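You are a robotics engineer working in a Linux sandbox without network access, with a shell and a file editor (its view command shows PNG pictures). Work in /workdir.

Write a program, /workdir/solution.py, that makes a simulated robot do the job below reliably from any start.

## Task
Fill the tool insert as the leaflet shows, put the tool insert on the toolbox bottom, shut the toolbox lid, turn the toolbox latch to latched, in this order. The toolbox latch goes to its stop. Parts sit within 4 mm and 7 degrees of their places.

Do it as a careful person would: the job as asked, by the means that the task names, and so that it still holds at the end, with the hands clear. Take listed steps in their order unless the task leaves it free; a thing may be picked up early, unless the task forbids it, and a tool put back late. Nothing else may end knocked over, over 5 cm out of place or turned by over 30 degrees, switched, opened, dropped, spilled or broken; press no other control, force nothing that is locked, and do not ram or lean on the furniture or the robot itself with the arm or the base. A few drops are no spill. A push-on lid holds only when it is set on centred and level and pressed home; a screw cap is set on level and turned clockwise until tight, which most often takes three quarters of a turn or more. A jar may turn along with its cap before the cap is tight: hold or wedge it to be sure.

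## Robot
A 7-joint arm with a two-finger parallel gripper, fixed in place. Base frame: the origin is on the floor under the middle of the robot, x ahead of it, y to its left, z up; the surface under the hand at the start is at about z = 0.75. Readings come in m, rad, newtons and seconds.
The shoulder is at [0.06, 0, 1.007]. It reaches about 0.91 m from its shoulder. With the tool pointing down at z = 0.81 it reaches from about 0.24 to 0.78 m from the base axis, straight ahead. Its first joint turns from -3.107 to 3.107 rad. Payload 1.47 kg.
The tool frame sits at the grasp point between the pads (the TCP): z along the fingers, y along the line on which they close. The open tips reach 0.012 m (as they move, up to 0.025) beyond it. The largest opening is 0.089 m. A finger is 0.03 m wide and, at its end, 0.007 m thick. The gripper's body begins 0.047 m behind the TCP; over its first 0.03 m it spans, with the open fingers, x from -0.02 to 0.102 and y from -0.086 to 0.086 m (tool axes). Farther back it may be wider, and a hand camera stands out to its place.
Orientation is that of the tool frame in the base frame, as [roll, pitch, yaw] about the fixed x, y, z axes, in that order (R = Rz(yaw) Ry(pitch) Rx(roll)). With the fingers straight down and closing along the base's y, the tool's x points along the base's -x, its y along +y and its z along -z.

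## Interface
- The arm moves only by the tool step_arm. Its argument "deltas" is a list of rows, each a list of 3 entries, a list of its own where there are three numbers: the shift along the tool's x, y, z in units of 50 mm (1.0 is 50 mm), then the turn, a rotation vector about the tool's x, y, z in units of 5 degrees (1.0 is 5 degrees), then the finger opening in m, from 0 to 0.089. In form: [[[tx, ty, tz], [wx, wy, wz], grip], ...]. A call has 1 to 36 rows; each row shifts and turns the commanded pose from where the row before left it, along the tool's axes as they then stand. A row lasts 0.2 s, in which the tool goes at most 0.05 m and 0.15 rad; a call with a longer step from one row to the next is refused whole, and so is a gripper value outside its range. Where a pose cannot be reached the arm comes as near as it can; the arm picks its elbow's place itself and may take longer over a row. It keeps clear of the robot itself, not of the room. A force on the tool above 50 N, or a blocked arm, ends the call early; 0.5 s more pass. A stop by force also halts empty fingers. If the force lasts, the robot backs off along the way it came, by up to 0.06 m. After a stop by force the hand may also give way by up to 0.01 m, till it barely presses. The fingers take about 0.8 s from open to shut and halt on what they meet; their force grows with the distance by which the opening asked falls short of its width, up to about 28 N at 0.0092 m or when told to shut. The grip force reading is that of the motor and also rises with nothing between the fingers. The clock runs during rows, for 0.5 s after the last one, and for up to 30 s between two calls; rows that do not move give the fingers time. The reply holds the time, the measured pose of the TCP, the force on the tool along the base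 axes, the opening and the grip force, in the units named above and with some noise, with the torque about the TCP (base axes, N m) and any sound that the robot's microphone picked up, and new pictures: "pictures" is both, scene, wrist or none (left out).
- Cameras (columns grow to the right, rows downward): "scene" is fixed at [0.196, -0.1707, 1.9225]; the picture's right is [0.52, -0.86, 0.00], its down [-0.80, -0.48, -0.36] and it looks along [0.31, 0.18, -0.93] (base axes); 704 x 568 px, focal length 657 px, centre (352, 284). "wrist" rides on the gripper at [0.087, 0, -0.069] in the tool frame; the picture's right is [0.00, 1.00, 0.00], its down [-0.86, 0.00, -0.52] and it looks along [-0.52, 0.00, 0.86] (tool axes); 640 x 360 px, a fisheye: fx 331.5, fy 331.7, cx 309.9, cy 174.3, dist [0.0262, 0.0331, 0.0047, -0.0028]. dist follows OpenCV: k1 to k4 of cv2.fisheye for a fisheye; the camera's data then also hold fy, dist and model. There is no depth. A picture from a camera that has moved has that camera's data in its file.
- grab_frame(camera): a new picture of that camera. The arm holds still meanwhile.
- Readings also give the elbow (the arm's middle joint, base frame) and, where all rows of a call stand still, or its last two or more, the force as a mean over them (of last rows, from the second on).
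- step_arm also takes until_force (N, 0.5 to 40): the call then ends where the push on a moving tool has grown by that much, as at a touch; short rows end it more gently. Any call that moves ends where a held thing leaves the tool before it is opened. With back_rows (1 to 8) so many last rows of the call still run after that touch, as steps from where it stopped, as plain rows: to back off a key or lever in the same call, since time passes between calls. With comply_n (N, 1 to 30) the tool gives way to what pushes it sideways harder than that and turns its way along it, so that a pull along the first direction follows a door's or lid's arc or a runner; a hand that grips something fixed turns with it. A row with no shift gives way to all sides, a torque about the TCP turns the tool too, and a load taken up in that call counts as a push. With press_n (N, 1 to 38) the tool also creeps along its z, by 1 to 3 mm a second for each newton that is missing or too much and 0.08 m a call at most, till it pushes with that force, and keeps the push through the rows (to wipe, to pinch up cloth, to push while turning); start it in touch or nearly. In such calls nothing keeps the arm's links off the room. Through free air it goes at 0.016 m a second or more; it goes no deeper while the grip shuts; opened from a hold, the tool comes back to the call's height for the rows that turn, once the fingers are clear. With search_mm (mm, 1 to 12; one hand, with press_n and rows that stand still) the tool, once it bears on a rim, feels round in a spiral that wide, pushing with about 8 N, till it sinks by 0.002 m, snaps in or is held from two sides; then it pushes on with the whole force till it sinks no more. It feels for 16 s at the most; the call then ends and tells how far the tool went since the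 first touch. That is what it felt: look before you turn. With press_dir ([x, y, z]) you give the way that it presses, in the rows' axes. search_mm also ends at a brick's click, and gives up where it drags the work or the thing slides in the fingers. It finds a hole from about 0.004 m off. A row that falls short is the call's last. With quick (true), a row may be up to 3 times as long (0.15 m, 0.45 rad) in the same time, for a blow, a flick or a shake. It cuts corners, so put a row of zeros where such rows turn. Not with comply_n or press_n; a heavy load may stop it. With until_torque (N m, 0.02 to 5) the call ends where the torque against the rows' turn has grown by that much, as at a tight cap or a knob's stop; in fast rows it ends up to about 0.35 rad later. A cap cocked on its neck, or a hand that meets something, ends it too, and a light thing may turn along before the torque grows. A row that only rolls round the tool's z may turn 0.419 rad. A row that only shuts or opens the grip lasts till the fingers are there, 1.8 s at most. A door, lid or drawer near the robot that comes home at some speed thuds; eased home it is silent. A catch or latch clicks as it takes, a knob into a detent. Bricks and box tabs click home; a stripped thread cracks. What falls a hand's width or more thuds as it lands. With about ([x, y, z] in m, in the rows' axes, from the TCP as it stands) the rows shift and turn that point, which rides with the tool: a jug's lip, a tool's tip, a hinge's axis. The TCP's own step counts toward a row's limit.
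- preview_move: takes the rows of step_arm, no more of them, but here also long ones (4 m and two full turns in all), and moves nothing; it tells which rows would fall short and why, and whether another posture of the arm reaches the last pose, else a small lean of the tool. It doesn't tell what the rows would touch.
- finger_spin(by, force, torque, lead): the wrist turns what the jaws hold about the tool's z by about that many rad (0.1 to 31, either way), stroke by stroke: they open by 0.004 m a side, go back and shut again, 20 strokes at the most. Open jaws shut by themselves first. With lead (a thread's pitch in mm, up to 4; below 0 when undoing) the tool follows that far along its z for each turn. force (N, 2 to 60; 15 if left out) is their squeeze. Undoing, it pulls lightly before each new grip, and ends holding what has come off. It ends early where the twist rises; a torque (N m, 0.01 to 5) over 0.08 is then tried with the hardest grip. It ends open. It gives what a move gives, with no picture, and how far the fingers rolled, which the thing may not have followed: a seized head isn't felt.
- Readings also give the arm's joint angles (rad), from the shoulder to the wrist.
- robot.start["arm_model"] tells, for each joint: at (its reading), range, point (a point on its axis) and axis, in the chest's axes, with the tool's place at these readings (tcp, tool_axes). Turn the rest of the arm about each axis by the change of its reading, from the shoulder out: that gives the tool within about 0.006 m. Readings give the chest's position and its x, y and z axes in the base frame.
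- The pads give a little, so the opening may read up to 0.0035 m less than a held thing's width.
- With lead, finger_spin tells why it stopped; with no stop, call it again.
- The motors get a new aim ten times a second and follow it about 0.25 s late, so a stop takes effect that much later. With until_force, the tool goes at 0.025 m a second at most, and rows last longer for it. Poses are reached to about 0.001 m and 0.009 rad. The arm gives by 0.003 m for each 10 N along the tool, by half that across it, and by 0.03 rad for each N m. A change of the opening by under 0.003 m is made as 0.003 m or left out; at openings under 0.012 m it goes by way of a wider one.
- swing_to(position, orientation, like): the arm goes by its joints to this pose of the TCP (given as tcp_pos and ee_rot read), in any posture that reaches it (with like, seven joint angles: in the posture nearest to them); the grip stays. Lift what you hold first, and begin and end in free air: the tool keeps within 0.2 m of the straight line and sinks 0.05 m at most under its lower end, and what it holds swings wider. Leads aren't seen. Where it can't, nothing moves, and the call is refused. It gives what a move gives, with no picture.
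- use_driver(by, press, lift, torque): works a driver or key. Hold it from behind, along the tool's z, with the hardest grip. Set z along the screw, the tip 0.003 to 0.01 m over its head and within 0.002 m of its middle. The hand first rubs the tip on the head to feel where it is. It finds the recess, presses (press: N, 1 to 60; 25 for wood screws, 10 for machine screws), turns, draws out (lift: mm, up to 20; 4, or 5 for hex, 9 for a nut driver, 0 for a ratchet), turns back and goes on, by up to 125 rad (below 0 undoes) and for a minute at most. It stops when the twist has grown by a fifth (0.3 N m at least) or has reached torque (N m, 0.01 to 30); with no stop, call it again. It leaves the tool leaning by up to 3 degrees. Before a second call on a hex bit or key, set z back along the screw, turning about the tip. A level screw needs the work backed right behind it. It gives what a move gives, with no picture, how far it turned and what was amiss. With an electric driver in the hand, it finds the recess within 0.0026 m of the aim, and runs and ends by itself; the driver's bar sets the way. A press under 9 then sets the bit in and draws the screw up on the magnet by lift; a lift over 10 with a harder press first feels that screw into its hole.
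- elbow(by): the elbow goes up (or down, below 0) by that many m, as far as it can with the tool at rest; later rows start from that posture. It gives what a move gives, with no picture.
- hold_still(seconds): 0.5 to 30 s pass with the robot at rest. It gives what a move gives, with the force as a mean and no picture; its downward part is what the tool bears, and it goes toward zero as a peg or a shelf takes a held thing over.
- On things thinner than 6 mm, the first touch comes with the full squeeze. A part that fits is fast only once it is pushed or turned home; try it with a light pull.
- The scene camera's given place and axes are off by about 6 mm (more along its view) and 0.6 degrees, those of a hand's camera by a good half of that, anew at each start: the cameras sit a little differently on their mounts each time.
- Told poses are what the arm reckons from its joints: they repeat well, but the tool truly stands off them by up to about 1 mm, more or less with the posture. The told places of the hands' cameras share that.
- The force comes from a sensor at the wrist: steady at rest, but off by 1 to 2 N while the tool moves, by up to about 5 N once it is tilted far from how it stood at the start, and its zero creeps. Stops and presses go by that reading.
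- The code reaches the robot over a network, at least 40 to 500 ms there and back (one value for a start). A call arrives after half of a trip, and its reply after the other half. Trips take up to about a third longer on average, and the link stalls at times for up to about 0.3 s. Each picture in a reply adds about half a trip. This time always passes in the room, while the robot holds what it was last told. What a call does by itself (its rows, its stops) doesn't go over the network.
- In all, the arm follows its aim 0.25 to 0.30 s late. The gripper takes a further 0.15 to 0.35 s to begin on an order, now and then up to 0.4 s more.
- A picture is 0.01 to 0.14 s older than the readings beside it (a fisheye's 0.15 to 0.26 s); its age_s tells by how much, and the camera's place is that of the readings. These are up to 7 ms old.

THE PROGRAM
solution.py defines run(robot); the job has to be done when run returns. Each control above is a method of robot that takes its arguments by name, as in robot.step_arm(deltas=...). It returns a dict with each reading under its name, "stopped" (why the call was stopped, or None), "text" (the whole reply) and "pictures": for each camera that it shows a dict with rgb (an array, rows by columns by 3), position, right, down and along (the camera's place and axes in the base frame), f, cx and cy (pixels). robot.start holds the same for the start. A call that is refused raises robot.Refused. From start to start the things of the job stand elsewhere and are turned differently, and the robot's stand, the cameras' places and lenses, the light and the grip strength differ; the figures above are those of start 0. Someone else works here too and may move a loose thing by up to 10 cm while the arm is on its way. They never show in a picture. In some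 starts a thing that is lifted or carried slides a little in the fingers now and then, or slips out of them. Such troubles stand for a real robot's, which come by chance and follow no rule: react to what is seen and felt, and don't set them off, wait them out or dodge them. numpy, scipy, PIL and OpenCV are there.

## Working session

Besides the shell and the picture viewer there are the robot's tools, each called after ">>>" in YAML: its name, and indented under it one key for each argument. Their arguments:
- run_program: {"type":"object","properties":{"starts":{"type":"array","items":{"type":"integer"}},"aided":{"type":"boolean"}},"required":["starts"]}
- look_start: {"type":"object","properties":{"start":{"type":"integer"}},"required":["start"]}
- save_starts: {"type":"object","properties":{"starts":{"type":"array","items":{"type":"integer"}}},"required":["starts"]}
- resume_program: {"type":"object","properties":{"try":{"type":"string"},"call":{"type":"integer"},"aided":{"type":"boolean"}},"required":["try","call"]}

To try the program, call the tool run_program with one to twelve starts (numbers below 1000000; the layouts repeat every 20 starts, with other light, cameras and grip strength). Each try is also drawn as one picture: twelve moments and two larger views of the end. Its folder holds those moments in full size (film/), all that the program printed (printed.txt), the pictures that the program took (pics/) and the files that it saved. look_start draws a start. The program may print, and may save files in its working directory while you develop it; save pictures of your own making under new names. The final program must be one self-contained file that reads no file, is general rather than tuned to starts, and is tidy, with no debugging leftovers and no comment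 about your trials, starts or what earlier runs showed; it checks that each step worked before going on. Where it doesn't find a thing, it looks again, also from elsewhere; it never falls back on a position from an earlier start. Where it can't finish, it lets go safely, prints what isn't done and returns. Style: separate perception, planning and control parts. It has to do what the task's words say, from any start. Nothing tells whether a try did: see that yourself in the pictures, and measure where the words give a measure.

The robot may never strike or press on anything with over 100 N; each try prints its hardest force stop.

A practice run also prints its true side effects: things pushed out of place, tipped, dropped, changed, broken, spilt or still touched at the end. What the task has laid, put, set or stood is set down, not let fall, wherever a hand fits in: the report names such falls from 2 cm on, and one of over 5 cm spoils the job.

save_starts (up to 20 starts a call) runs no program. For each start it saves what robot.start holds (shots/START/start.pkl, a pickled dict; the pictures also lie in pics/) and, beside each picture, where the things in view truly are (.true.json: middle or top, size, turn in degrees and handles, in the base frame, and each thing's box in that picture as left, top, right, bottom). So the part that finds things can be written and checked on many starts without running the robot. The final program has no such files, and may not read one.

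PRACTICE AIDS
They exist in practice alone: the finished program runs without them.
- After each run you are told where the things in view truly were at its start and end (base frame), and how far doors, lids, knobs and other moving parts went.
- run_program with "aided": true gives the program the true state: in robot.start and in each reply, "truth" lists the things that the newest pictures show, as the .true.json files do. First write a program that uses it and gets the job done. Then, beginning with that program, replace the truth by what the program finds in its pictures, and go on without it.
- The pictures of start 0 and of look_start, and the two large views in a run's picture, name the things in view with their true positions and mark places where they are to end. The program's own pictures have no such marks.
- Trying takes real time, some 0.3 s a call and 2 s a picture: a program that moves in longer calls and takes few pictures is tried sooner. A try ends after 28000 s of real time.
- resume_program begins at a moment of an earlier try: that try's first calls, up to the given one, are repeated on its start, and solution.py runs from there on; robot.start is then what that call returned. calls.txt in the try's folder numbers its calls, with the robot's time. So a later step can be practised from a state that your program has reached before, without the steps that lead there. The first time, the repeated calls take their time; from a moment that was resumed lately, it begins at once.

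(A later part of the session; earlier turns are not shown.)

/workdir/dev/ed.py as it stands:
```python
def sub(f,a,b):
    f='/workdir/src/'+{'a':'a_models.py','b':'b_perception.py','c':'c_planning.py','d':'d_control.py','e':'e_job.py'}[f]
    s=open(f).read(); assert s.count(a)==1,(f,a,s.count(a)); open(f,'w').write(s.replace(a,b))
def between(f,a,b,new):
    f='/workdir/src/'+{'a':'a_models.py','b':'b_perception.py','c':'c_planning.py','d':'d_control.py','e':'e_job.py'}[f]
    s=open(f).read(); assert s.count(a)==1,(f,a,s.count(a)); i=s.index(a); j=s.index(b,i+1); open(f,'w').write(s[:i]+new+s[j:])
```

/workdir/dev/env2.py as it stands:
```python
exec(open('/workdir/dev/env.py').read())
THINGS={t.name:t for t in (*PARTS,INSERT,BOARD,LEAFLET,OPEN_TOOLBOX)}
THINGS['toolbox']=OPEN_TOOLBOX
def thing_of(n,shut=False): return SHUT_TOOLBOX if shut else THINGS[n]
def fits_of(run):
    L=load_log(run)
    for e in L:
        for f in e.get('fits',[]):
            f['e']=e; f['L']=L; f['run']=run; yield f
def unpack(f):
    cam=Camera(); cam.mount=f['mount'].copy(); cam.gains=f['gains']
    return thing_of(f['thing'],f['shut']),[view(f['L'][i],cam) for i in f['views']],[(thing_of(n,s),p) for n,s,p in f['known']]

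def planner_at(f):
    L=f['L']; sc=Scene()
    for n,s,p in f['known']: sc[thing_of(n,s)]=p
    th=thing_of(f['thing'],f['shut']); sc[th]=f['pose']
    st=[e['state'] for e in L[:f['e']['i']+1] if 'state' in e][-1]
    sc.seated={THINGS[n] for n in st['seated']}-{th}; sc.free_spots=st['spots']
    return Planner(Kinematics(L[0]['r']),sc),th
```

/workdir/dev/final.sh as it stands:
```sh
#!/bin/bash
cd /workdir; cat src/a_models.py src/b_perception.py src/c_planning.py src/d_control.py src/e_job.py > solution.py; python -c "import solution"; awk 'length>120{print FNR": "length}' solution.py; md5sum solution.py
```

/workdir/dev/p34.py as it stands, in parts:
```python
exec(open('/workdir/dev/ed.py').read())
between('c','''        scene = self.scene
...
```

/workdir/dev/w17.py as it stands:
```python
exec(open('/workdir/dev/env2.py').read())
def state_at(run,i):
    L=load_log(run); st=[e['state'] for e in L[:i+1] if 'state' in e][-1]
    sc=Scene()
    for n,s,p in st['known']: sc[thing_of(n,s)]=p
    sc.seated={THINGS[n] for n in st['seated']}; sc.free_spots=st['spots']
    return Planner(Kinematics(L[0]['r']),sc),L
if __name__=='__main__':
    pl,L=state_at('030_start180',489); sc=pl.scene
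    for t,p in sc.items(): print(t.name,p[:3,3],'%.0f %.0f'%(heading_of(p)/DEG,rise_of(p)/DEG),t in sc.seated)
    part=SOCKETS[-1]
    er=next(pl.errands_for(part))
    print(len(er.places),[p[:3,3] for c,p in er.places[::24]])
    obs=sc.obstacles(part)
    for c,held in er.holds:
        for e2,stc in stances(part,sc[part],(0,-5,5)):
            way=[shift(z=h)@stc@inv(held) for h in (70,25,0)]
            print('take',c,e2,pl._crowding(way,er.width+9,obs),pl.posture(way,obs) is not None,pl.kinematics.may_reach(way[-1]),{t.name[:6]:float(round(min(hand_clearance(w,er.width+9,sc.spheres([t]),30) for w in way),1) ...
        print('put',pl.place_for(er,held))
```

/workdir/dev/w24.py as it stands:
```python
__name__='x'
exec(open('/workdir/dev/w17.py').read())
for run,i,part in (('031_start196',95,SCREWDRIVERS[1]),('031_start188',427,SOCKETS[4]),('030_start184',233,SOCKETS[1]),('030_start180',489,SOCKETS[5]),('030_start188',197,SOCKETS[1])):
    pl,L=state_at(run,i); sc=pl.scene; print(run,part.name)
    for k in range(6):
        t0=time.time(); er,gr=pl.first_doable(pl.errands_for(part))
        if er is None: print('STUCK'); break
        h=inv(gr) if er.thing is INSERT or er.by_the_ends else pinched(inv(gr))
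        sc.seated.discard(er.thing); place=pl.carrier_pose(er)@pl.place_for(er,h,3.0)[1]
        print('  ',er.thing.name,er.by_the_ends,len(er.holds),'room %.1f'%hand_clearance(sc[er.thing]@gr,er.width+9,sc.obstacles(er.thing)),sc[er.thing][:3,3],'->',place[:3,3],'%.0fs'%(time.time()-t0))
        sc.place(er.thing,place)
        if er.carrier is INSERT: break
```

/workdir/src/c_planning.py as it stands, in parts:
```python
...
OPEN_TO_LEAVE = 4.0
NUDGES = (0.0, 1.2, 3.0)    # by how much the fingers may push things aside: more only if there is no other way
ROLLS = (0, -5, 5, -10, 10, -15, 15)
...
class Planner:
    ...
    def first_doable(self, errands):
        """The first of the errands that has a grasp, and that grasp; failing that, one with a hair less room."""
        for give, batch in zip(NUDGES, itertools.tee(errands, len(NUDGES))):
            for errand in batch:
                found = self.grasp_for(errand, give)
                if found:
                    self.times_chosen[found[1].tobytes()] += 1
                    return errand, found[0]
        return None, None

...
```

```bash
cd /workdir; export OMP_NUM_THREADS=1 OPENBLAS_NUM_THREADS=1; python - <<'E' 2>&1 | cut -c1-200 | tail -3
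exec(open('/workdir/dev/ed.py').read())
sub('c','NUDGES = (0.0, 1.2, 3.0)','NUDGES = (0.0, 1.2, 6.0)')
sub('c','''that has a grasp, and that grasp; failing that, one with a hair less room."""''','''that has a grasp, and that grasp; failing that, one with less room."""''')
E
sed -i 's/h,3.0)/h,6.0)/' dev/w24.py; timeout 500 python dev/w24.py 2>&1 | cut -c1-200 | head -8; cat dev/mc3.py | head -50; (timeout 400 python dev/mc3.py 50 insert 2>&1 | cut -c1-200 | tail -8)
```

```text
031_start196 slim flat screwdriver
   slim flat screwdriver False 93 room -4.8 [647.14 147.74 755.4 ] -> [589.92  82.84 768.5 ] 8s
031_start188 purple socket
   purple socket False 196 room 0.9 [516.13  95.89 762.  ] -> [ 423.53 -210.01  758.5 ] 2s
   purple socket False 2 room 45.0 [ 423.53 -210.01  758.5 ] -> [ 423.53 -210.01  762.5 ] 0s
   purple socket False 41 room 45.0 [ 423.53 -210.01  762.5 ] -> [544.26 102.73 766.7 ] 0s
030_start184 yellow socket
   green socket False 41 room 3.7 [ 398.11 -320.76  766.76] -> [ 237.4  -380.64  762.5 ] 4s
# whole fill by the planner alone, after a thing was moved or a part fell: mc3.py N mode [srcdir]
import sys
exec(open('/workdir/dev/env2.py').read().replace("exec(open('/workdir/dev/env.py').read())","exec(open('/workdir/dev/env.py').read().replace('/workdir/src/','/workdir/%s/'%(sys.argv[3] if len(sys.argv)>3 else 'src')))"))
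import os,collections,time,glob,pickle,multiprocessing as mp
if not os.path.exists('/workdir/dev/states.pkl'):
    D={}
    for run in sorted(glob.glob('/workdir/runs/0[23][034678]_*')):
        name=os.path.basename(run); n=int(name.split('start')[1])
        if not os.path.exists(run+'/p.txt') or "don't agree" in open(run+'/p.txt').read(): continue
        L=load_log(name); sts=[e['state'] for e in L if e.get('state',{}).get('step')=='seat']
        first={}
        for e in L:
            for f in e.get('fits',[]):
                if f['who']=='keep_up_with' and f['thing'] not in first and 'toolbox' not in f['thing']: first[f['thing']]=(f['thing'],False,f['guess'])
        for nm,s,p in sts[0]['known']:
            if nm in ('open toolbox','leaflet','board'): first[nm]=(nm,s,p)
        if len(first)>=13: D[n%20]=({k:v for k,v in L[0]['r'].items() if k!='pictures'},list(first.values()),sts[0]['spots'])
    pickle.dump(D,open('/workdir/dev/states.pkl','wb'))
D=pickle.load(open('/workdir/dev/states.pkl','rb')); mode=sys.argv[2]; keys=sorted(D)
def free(sc,thing,pose,room):
    mine=moved(pose,spheres_of(thing)); others=sc.spheres([t for t in sc if t is not thing])
    pad=np.where(others[:,3]==10,0,others[:,3]); others=others[others[:,2]<800]; pad=np.where(others[:,3]==10,0,others[:,3])
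    return (cdist(mine[:,:2],others[:,:2])-mine[:,3:]-pad).min()>room and norm(apply(inv(sc[OPEN_TOOLBOX]),pose[:3,3])[:2]/(80,150),np.inf)>1
def one(seed):
    rng=np.random.default_rng(seed); k=keys[seed%len(keys)]; start,known,spots=D[k]; sc=Scene()
    for nm,s,p in known: sc[thing_of(nm,s)]=p
    sc.free_spots=spots; pl=Planner(Kinematics(start),sc); t0=time.time(); steps=[]; what=''
    if mode=='insert':
        for _ in range(300):
            a=rng.uniform(0,6.28); d=rng.uniform(50,100); pose=shift(d*np.cos(a),d*np.sin(a))@sc[INSERT]@turn(z=rng.normal(0,.07))
            if free(sc,INSERT,pose,10): what='%d %d'%(d*np.cos(a),d*np.sin(a)); sc[INSERT]=pose; break
    victim=None if mode=='insert' else rng.choice(len(PARTS))
    for n,part in enumerate(PARTS*2):
        if part in sc.seated or part not in sc: continue
        if n==victim:
            for _ in range(300):
                u=rng.uniform(0,1)**.5; c=(1-u)*sc[part][:2,3]+u*(sc[INSERT]@part.seat)[:2,3]+rng.normal(0,60,2)
                rest=part.rests[-1] if not part.is_socket or rng.uniform()<.8 else part.rests[0]@turn(z=np.pi)
                pose=shift(*c)@turn(z=rng.uniform(0,6.28))@rest
                if free(sc,part,pose,1) and norm(c-(60,0))<720: sc[part]=pose; what='%s %d %d'%(part.name[:6],*c); break
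        elif victim is not None and (n<victim or n>victim and n<10 and not steps): 
            sc[part]=sc[INSERT]@part.seat; sc.seated.add(part); continue
        for tries in range(10):
            er,gr=pl.first_doable(pl.errands_for(part))
            if er is None and os.environ.get('V'):
                print(seed,part.name,sc[part][:3,3],'%d/%d'%(heading_of(sc[part])/DEG,rise_of(sc[part])/DEG),'board',sc[BOARD][:2,3],beyond(BOARD,sc[part][:3,3],sc.known()).round(),'box',apply(inv(sc[OPEN_TOOLBOX]),sc[part][:3,3]).round(),[t.name for t in pl.blockers(part)])
                for e in pl.errands_aside(part):
                    rows=[]
                    for c,held in e.holds:
                        for _,stc in stances(part,sc[part],ROLLS):
20 layouts {'': 42, 'aside': 5, 'insert': 3}
time max 23 mean 7.0
```

```bash
cd /workdir; cat src/a_models.py
```

```text
"""Fill a tool insert, put it into the toolbox, shut the lid and latch it.

Lengths are in millimetres and angles in radians; poses are 4 x 4 matrices.
The file has five parts: models, perception, planning, control and the job.
"""
import collections
import functools
import itertools
from dataclasses import dataclass, replace

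import cv2
import numpy as np
from numpy.linalg import inv, norm
from scipy.spatial import ConvexHull
from scipy.spatial.distance import cdist
from scipy.spatial.transform import Rotation

# ======================================================================================
# Geometry and models of the things
# ======================================================================================

DEG = np.pi / 180
TABLE = 750.0
UP = np.array([0.0, 0.0, 1.0])


def frame(rotation=None, origin=(0, 0, 0)):
    pose = np.eye(4)
    if rotation is not None:
        pose[:3, :3] = rotation
    pose[:3, 3] = origin
    return pose


def shift(x=0.0, y=0.0, z=0.0):
    return frame(origin=(x, y, z))


def turn(x=0.0, y=0.0, z=0.0):
    """The rotation with this rotation vector."""
    return frame(cv2.Rodrigues(np.array([x, y, z], float))[0])


def turn_vector(pose):
    return cv2.Rodrigues(pose[:3, :3].copy())[0].ravel()


def wrap(angle):
    return (angle + np.pi) % (2 * np.pi) - np.pi


def apply(pose, points):
    return np.asarray(points, float) @ pose[:3, :3].T + pose[:3, 3]


def unit(vectors):
    vectors = np.asarray(vectors, float)
    return vectors / (norm(vectors, axis=-1, keepdims=True) + 1e-12)


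def heading_of(pose):
    return np.arctan2(pose[1, 0], pose[0, 0])


def rise_of(pose):
    """Angle of the pose's x axis over the horizontal."""
    return np.arcsin(np.clip(pose[2, 0], -1, 1))


def stands(pose):
    return abs(rise_of(pose)) > np.pi / 4


def level_frame(pose):
    return shift(*pose[:3, 3]) @ turn(z=heading_of(pose))


def apart(a, b):
    """The distance between two poses, and the angle between their x axes."""
    return norm(a[:3, 3] - b[:3, 3]), np.arccos(np.clip(a[:3, 0] @ b[:3, 0], -1, 1))


def axis_pose(origin, heading, rise=0.0):
    """Pose with its x axis along this heading and rise, and a level y axis."""
    return shift(*origin) @ turn(z=heading) @ turn(y=-rise)


def hand_pose(heading=0.0, pitch=0.0):
    """Fingers down with the camera toward the heading; pitch swings the fingers that way."""
    return turn(z=heading) @ turn(y=-pitch) @ np.diag([1.0, -1.0, -1.0, 1.0])


def box(x, y, z):
    """An axis-aligned box as its lower and upper corner."""
    return np.sort(np.array([x, y, z], float), axis=1).T


def corners(boxes):
    return np.array([c for b in boxes for c in itertools.product(*b.T)])


def circle(count):
    angles = np.arange(count) * 2 * np.pi / count
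    return np.c_[np.cos(angles), np.sin(angles), 0 * angles]


def lattice(x, y, z):
    return np.array(list(itertools.product(x, y, z)), float)


def rounded_outline(x, y, z, radius):
    """Points round a level rectangle with rounded corners."""
    ways = circle(16) @ turn(z=1e-3)[:3, :3]
    return np.c_[np.where(ways[:, 0] > 0, x[1] - radius, x[0] + radius),
                 np.where(ways[:, 1] > 0, y[1] - radius, y[0] + radius), np.full(16, z)] + radius * ways


# Colours as they look once the table is balanced to "wood". Bare metal has none of its own.
COLOURS = {name: np.array(rgb, float) for name, rgb in {
    "metal": (0, 0, 0), "wood": (.58, .51, .41), "board": (.66, .54, .37), "white": (.74, .73, .71),
    "black": (.10, .11, .12), "lid": (.38, .09, .07), "navy": (.12, .13, .29), "blue": (.11, .20, .46),
    "orange": (.64, .27, .15), "amber": (.56, .28, .14), "green": (.15, .36, .19), "yellow": (.56, .44, .12),
    "red": (.48, .16, .15), "pink": (.58, .32, .42), "purple": (.29, .17, .41),
}.items()}

# Colours between grey and wood: their ranges of warmth and of brightness, and how vivid they get.
PLAIN_COLOURS = {"wood": ((0.14, 0.5), (-2.4, 1), 0.05), "board": ((0.28, 0.5), (-2, 1), 0.06),
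                 "white": ((-0.1, 0.125), (-1.45, 1), 0.06), "black": ((-0.3, 0.14), (-9, -1.25), 0.18)}


class Piece:
    """A convex piece of a thing. One without a colour shows no edges; a hollow one hides nothing."""

    def __init__(self, vertices, colour=None, hollow=False):
        hull = ConvexHull(vertices)
        self.vertices, self.colour, self.hollow = hull.points[hull.vertices], colour, hollow
        self.planes = np.unique(hull.equations.round(3), axis=0)

    def crossing(self, points, rays):
        """How far along each ray the piece ends, or minus infinity where the ray's line misses it."""
        rates = rays @ self.planes[:, :3].T + 1e-9
        reach = -(points @ self.planes[:, :3].T + self.planes[:, 3]) / rates
        enters, leaves = np.where(rates < 0, reach, -np.inf).max(axis=1), np.where(rates > 0, reach, np.inf).min(axis=1)
        return np.where((leaves > enters) & (not self.hollow), leaves, -np.inf)


def blocks(*boxes, colour=None):
    return [Piece(corners([b]), colour) for b in boxes]


@dataclass(eq=False)
class Thing:
    name: str
    pieces: list
    probes: list = ()       # (colour, weight, points): where its colours are, or with a weight under 0 are not
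    rests: list = (shift(z=TABLE),)     # the ways it can lie, at the base's origin
    marks: list = ()        # (colour, points, tangents, outward): further edges on it
    width: float = 0.0      # how wide it is where the fingers take it
    is_socket: bool = False

    def __post_init__(self):
        self.vertices = np.vstack([piece.vertices for piece in self.pieces])


@dataclass(eq=False)
class Part(Thing):
    """A turned part. Its x axis runs from handle to tip, or from drive end to hex end."""
    profile: np.ndarray = None      # rows of (x, radius)
    seat: np.ndarray = None         # its place in the insert's frame
    grip_at: float = 0.0            # where on the axis the fingers take it

    def radius(self, x):
        return np.interp(x, *self.profile.T)


def turned_pieces(sections):
    ring = np.roll(circle(20), 1, axis=1)
    return [Piece(np.vstack([(x, 0, 0) + r * ring for x, r in ends]), colour)
            for colour, profile in sections for ends in zip(profile, profile[1:])]


def screwdriver(name, sections, seat, grip_at, width, height, rise):
    colour, handle = max(sections, key=lambda section: max(r for _, r in section[1]))
    profile = np.vstack([section[1] for section in sections])
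    along = np.linspace(handle[0][0] + 8, handle[-1][0] - 8, 7)
    beside = np.r_[lattice(along[::2], np.array([-1, 1]) * (width / 2 + 6), [0]), [(profile[0, 0] - 8, 0, 0)]]
    probes = [(colour, 1.0, lattice(along, [0], [0])), (colour, -1.0, beside), ("wood", 0.2, beside),
              ("wood", -0.3, lattice(np.linspace(15, 60, 4), [0], [0])),
              ("wood", 0.3, lattice(np.linspace(25, 60, 2), (-8, 8), [0]))]
    return Part(name, turned_pieces(sections), probes, [axis_pose((0, 0, TABLE + height), 0.0, rise)], profile=profile,
                seat=axis_pose((*seat[:2], 15.0), seat[2]), grip_at=grip_at, width=width)


def socket(colour, size, peg):
    r, sleeve = size / 2 + 2.5, colour.replace("white", "metal")
    sections = [(None, ((-12.5, r - 1), (-10.2, r - 0.4))), (sleeve, ((-10.2, r), (10, r))),
                (None, ((10, r - 0.3), (10.8, r + 0.2), (13, r - 0.45)))]
    ring, axis = np.roll(circle(36), 1, axis=1), np.array([1.0, 0, 0])
    marks = [(edge, x * axis + radius * ring, np.cross(axis, ring), outward) for edge, x, radius, outward in (
        (sleeve, -10.2, r, -axis), (sleeve, -12.5, 0.56 * SQUARE_DRIVE, ring), ("metal", -12.5, r - 1, ring),
        (sleeve, 10, r, axis), (sleeve, 13, 0.525 * size - 0.1, ring), ("metal", 13, r - 0.4, ring))]
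    within, around = lattice((-9, -4, 1), (-r / 2, r / 2), (-r / 2, r / 2)), np.roll(circle(8), 1, axis=1) * (r + 12)
    probes = [(colour, 0.25, within), (colour, -0.3, around), ("wood", 0.1, around)]
    rests = [axis_pose((0, 0, TABLE + 12.5), 0.0, np.pi / 2), shift(z=TABLE + r)]
    return Part(colour + " socket", turned_pieces(sections), probes, rests, marks,
                profile=np.array([(-12.5, r), (12.5, r)]),
                seat=axis_pose((*peg, 13.2), 0.0, np.pi / 2), width=2 * r, is_socket=True)


BOARD_TOP = 9.0
PLATE_TOP = 3.5
SOCKET_LENGTH = 25.0
SQUARE_DRIVE = 6.35

# The parts in the order of the leaflet. The insert's frame lies in the middle of its plate's
# top, with x toward the pegs.
SCREWDRIVERS = (
    screwdriver("big cross-head screwdriver",
                [("navy", ((-82, 2.5), (-79.9, 7.4), (-77.5, 10.2), (-71.3, 12.7), (-39.7, 13.2), (-19.7, 10.6),
                           (-10, 8.7), (-3, 9.1), (2.5, 10.7), (6.5, 9.8))),
                 ("metal", ((6.5, 2.4), (79.3, 2.2)))],
                (-30.9, -33.3, 0.0), -38.0, 28.0, 10.3, -3 * DEG),
    screwdriver("slim flat screwdriver",
                [("black", ((-68, 2.4), (-66.2, 4.7), (-63.2, 5.6), (-24.1, 5.5), (-17.7, 3.3), (-11.9, 5.4),
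                            (-8.3, 4.5))),
                 ("black", ((-8.3, 1.4), (54.7, 1.4))), ("metal", ((54.7, 1.7), (67.4, 2.0)))],
                (-42.75, 19.0, 0.0), -36.0, 12.0, 5.4, 0.0),
    screwdriver("slim cross-head screwdriver",
                [("orange", ((-67.8, 2.8), (-65.8, 4.9), (-62.9, 5.7), (-24.1, 5.6), (-17.5, 3.4), (-11.9, 5.6),
                             (-8.1, 4.6))),
                 ("metal", ((-8.1, 1.4), (68, 1.3)))],
                (-19.4, 40.5, np.pi), -36.0, 12.0, 5.3, -2.9 * DEG),
    screwdriver("mains tester",
                [("amber", ((-68.9, 2.8), (-66.8, 5.8), (-59.7, 6.1))),
                 ("blue", ((-59.7, 5.6), (-54.8, 7.1), (-20.1, 7.1), (-10.9, 4.5), (-2.4, 6.1), (4.3, 3.6),
                           (49.3, 3), (52.4, 1.5))),
                 ("metal", ((52.4, 1.5), (68.4, 1.3)))],
                (-19.75, -2.8, np.pi), -27.0, 15.0, 6.5, -2.1 * DEG),
)
SLEEVES = {"green": 10, "yellow": 8, "red": 7, "pink": 13, "purple": 12, "white": 11}
PEGS = tuple(itertools.product((69.3, 99.3), (-33, 0, 33)))
SOCKETS = tuple(socket(colour, size, peg) for (colour, size), peg in zip(SLEEVES.items(), PEGS))
PARTS = SCREWDRIVERS + SOCKETS
TESTER = SCREWDRIVERS[3]
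PEG_HEIGHT = 11.0

PLATE = box((-114, 114), (-50.5, 50.5), (-PLATE_TOP, 0))
HANDLE = box((47.3, 59.3), (-16, 16), (42, 60.5))
WALLS = (HANDLE, box((50.5, 55.5), (-16, 16), (0, 42)), box((50.5, 55.5), (-50.5, 50.5), (0, 20)),
         box((-116, -112.3), (-51.5, 51.5), (-4.5, 18)))
CRADLES = {
    "navy": (box((-93, -88), (-50, -16.3), (0, 19.5)), box((13.3, 18.6), (-39.1, -27.4), (0, 20.5))),
    "black": (box((-103, -98), (10, 28), (0, 19)), box((-7.6, -2.4), (14.3, 23.9), (0, 19.6)),
              box((26.6, 29.3), (14.9, 23.2), (0, 16.5))),
    "orange": (box((36.5, 41.7), (31.2, 49.4), (0, 18.6)), box((-58.8, -53.6), (35.4, 45.1), (0, 19.7)),
               box((-92.5, -89.5), (36.3, 44.2), (0, 17))),
    "blue": (box((25.5, 30.5), (-13.7, 7.9), (0, 19.5)), box((-62.7, -57.5), (-9.3, 3.5), (0, 20)),
             box((-93.7, -90.3), (-7, 1.4), (0, 16.8))),
}
INSERT_BOXES = WALLS + sum(CRADLES.values(), ())


def straight_mark(colour, start, end, outward):
    way = np.subtract(end, start)
    return colour, np.linspace(start, end, int(norm(way) / 6) + 2), unit(way), outward


def tool_insert():
    discs = {part.pieces[1].colour: part.seat[:3, 3] * (1, 1, 0) + 0.7 * UP for part in SOCKETS[:5]}
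    ring = circle(30)
    marks = [(colour, centre + 12.5 * ring, np.cross(UP, ring), ring) for colour, centre in discs.items()]
    probes = [(colour, 1.0, centre + 8 * circle(4)) for colour, centre in discs.items()]
    probes.append(("white", 0.5, lattice((-75, -35, 5), (-42, -18, 30), [0.7])))
    pieces = blocks(PLATE, colour="white") + blocks(*WALLS)
    for colour, boxes in CRADLES.items():
        pieces += blocks(*boxes, colour=colour)
    return Thing("tool insert", pieces, probes, [shift(z=TABLE + PLATE_TOP)], marks, width=12.0)


INSERT = tool_insert()

BOARD_SLAB = box((-50, 50), (-65, 65), (0, BOARD_TOP))
BOARD = Thing("board", blocks(BOARD_SLAB, colour="board"),
              [("board", 1.0, lattice((-44, 0, 44), (-59, -20, 20, 59), [BOARD_TOP])),
               ("board", -0.7, np.r_[lattice((-58, 58), (-50, 0, 50), [BOARD_TOP]),
                                     lattice((-35, 0, 35), (-73, 73), [BOARD_TOP])])])

LEAFLET_LEAN = turn(y=-60 * DEG)
LEAFLET_CARD = box((0, 297), (-210, 210), (-1, 1))
LEAFLET = Thing("leaflet", [Piece(apply(LEAFLET_LEAN, corners([LEAFLET_CARD])), "white")],
                [("white", 1.0, apply(LEAFLET_LEAN, lattice((8, 50), np.linspace(-200, 200, 9), [0]))),
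                 ("wood", 2.0, np.r_[lattice([-12], np.linspace(-200, 200, 9), [0]), lattice([0], (-225, 225), [0])])])

# The toolbox's frame lies on the table under the middle of its free bottom, with x toward the hinge.
BOX_FLOOR = 4.0
BOX_BODY = box((-61.8, 80), (-138.4, 138.4), (0, 95))
HINGE = (85.5, 0.0, 95.0)
LATCH_PIVOT = (-65.0, 0.0, 78.0)
LATCH_SWEEP = box((-95, -62), (-14, 14), (50, 105))
LID_OPEN = 120 * DEG
LID_BODY = box((-147.3, -5.5), (-137.3, 137.3), (0, 45))
LID_TAB = box((-154.8, -146), (-16.6, 16.6), (-4, 5))
SHUT_TAB = lattice((-67.5, -66), (-10, -5, 0, 5, 10), [100])
OPEN_TRAY = box((52, 120), (-130, 130), (100, 134))


def lid_pose(angle):
    """The lid's frame, on the hinge, in the toolbox's frame."""
    return shift(*HINGE) @ turn(y=angle)


def shell(*levels):
    """Points round a body with rounded corners, from its (front, back, half width, height) at several levels."""
    return np.vstack([rounded_outline((front, back), (-y, y), z, 11.5) for front, back, y, z in levels])


RIM = shell((-60.5, 80, 138.9, 88.7), (-60.5, 80, 138.9, 95))
TUB = shell((-52.2, 72, 124.9, 0), (-57.5, 77, 133.8, 88.7))
LID = shell((-146.5, 0, 138.9, 0.7), (-139.7, -8.8, 132.9, 29.5), (-127.1, -20.8, 125.7, 40.3))
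ACROSS = np.linspace(-120, 120, 5)
ROUND_THE_BOX = ("wood", 1.0, np.r_[lattice([-85], ACROSS[[0, 1, 3, 4]], [50]), lattice((-40, 20), (-160, 160), [95])])


def open_toolbox():
    lid = lid_pose(LID_OPEN)
    pieces = [Piece(RIM, "black", hollow=True), Piece(apply(lid, LID), "lid"),
              Piece(apply(lid, corners([LID_TAB])), "lid"),
              *blocks(box((-82, -57), (-20, 20), (44, 84)), box((52, 125), (-142, 142), (95, 134)),
                      box((-57, -52), (-130, 130), (0, 94)),
                      *(box((-55, 76), (side * 128, side * 134), (0, 94)) for side in (1, -1)))]
    probes = [("black", 1.0, lattice((-48, 0, 50), ACROSS, [95])),
              ("lid", 1.5, apply(lid, lattice([-125], ACROSS, [20]))), ROUND_THE_BOX]
    marks = [straight_mark("white", (-48.9, -110, BOX_FLOOR), (-48.9, 110, BOX_FLOOR), (-1, 0, 0))]
    marks += [straight_mark("white", (-40, y, BOX_FLOOR), (58, y, BOX_FLOOR), (0, np.sign(y), 0))
              for y in (-124.4, 124.4)]
    return Thing("open toolbox", pieces, probes, marks=marks)


def shut_toolbox():
    pieces = [Piece(RIM, "black"), Piece(TUB, "black"), Piece(apply(lid_pose(0.0), LID), "lid"),
              *blocks(box((-82, -57), (-20, 20), (44, 104)), box((-56, 76), (-130, 130), (0, 3)))]
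    return Thing("shut toolbox", pieces, [("lid", 1.0, lattice((-40, 55), ACROSS, [133])), ROUND_THE_BOX])


OPEN_TOOLBOX, SHUT_TOOLBOX = open_toolbox(), shut_toolbox()

CAMERA_AT = np.array([87.0, 0.0, -69.0])
CAMERA_LOOKS = unit([-0.52, 0.0, 0.86])


def finger_tip(gap):
    """How far the finger tips reach beyond the TCP at this opening."""
    return 25.0 - max(gap / 2 - 6.0, 0.0) ** 2 / 114.0


def finger_boxes(gap):
    tip, inner = finger_tip(gap), gap / 2
    steps = ((7.0, tip), (14.0, tip - 10), (32.0, tip - 37), (52.0, tip - 53))
    return [box((-15.5, 15.5), (side * inner, side * (inner + thick)), (-80, end))
            for thick, end in steps for side in (1, -1)]


def hand_boxes(gap):
    return finger_boxes(gap) + [box((-37, 37), (-51, 51), (-150, -47)),
                                box((30, 106), (-22, 22), (-150, -63)),
                                box((-56, -33), (-20, 20), (-150, -82))]
```

```bash
cd /workdir; cat src/d_control.py; dev/final.sh; python - <<'E'
import re,ast,collections
s=open('/workdir/solution.py').read(); t=ast.parse(s)
names=[]
for n in ast.walk(t):
    if isinstance(n,(ast.FunctionDef,ast.ClassDef)): names.append(n.name)
    if isinstance(n,ast.Assign):
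        for x in n.targets:
            for y in ast.walk(x):
                if isinstance(y,ast.Name): names.append(y.id)
                if isinstance(y,ast.Attribute): names.append(y.attr)
    if isinstance(n,(ast.Import,ast.ImportFrom)): names+= [a.asname or a.name for a in n.names]
print([n for n in set(names) if len(re.findall(r'\b'+re.escape(n)+r'\b',s))<2])
E
```

```text
# ======================================================================================
# Control
# ======================================================================================

class Arm:
    """Moves the hand and keeps the latest readings."""
    MAX_ROWS = 36

    def __init__(self, robot):
        self.robot = robot
        self.heard = ""
        self._read(robot.start)
        self.aim = self.pose
        self.opening = min(self.gap, 89.0)

    def _read(self, reply):
        rotation = Rotation.from_euler("xyz", reply["ee_rot"]).as_matrix()
        self.pose = frame(rotation, 1000 * np.array(reply["tcp_pos"]))
        self.joints = np.array(reply["joint angles"])
        self.gap = 1000 * reply["finger_gap"]
        self.stopped = reply["stopped"]
        self.heard += str(reply.get("heard", ""))
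        return reply

    def _row(self, step=np.eye(4)):
        return [(step[:3, 3] / 50).tolist(), (turn_vector(step) / (5 * DEG)).tolist(), self.opening / 1000]

    def _rows(self, poses):
        return [self._row(inv(a) @ b) for a, b in zip(poses, poses[1:])]

    def _send(self, rows, pictures="none", **options):
        return self._read(self.robot.step_arm(deltas=rows, pictures=pictures, **options))

    def can_follow(self, poses):
        """Whether the robot expects to get through these poses from where it is."""
        return "every row is in reach" in self.robot.preview_move(deltas=self._rows([self.aim, *poses]))["text"]

    def move(self, *poses, step=20.0, turn_step=5 * DEG, **options):
        """Go straight through the poses, at most `step` a row. Tells whether the hand got there."""
        points = [self.aim]
        for pose in poses:
            start = points[-1]
            way, twist = pose[:3, 3] - start[:3, 3], turn_vector(inv(start) @ pose)
            count = max(1, int(np.ceil(max(norm(way) / step, norm(twist) / turn_step) - 1e-6)))
            points += [shift(*way * i / count) @ start @ turn(*twist * i / count) for i in range(1, count + 1)]
        for first in range(0, len(points) - 1, self.MAX_ROWS):
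            stretch = points[first:first + self.MAX_ROWS + 1]
            self._send(self._rows(stretch), **options)
            off = inv(stretch[-1]) @ self.pose
            if self.stopped or norm(off[:3, 3]) > 6 or norm(turn_vector(off)) > 4 * DEG:
                self.aim = self.pose
                return False
            self.aim = stretch[-1]
        return True

    def lag(self, point):
        """By how much this point of the hand is short of its aim, along the table."""
        return (apply(self.aim, point) - apply(self.pose, point)) * (1, 1, 0)

    def swing(self, pose, joints):
        """Go by the joints to this pose in this posture. Tells whether the hand got there."""
        try:
            self._read(self.robot.swing_to(position=(pose[:3, 3] / 1000).tolist(),
                                           orientation=Rotation.from_matrix(pose[:3, :3]).as_euler("xyz").tolist(),
                                           like=joints.tolist()))
        except self.robot.Refused:
            return False
        arrived = not self.stopped and norm((self.pose - pose)[:3, 3]) < 8
        self.aim = pose if arrived else self.pose
        return arrived

    def fingers(self, opening):
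        self.opening = float(opening)
        self._send([self._row()] * 4)

    def look(self):
        """A picture of the wrist camera with the hand at rest."""
        return self._send([self._row()] * 3, pictures="wrist")["pictures"]["wrist"]


62a51b63af031642d437157718ab8d43  solution.py
['__post_init__']
```

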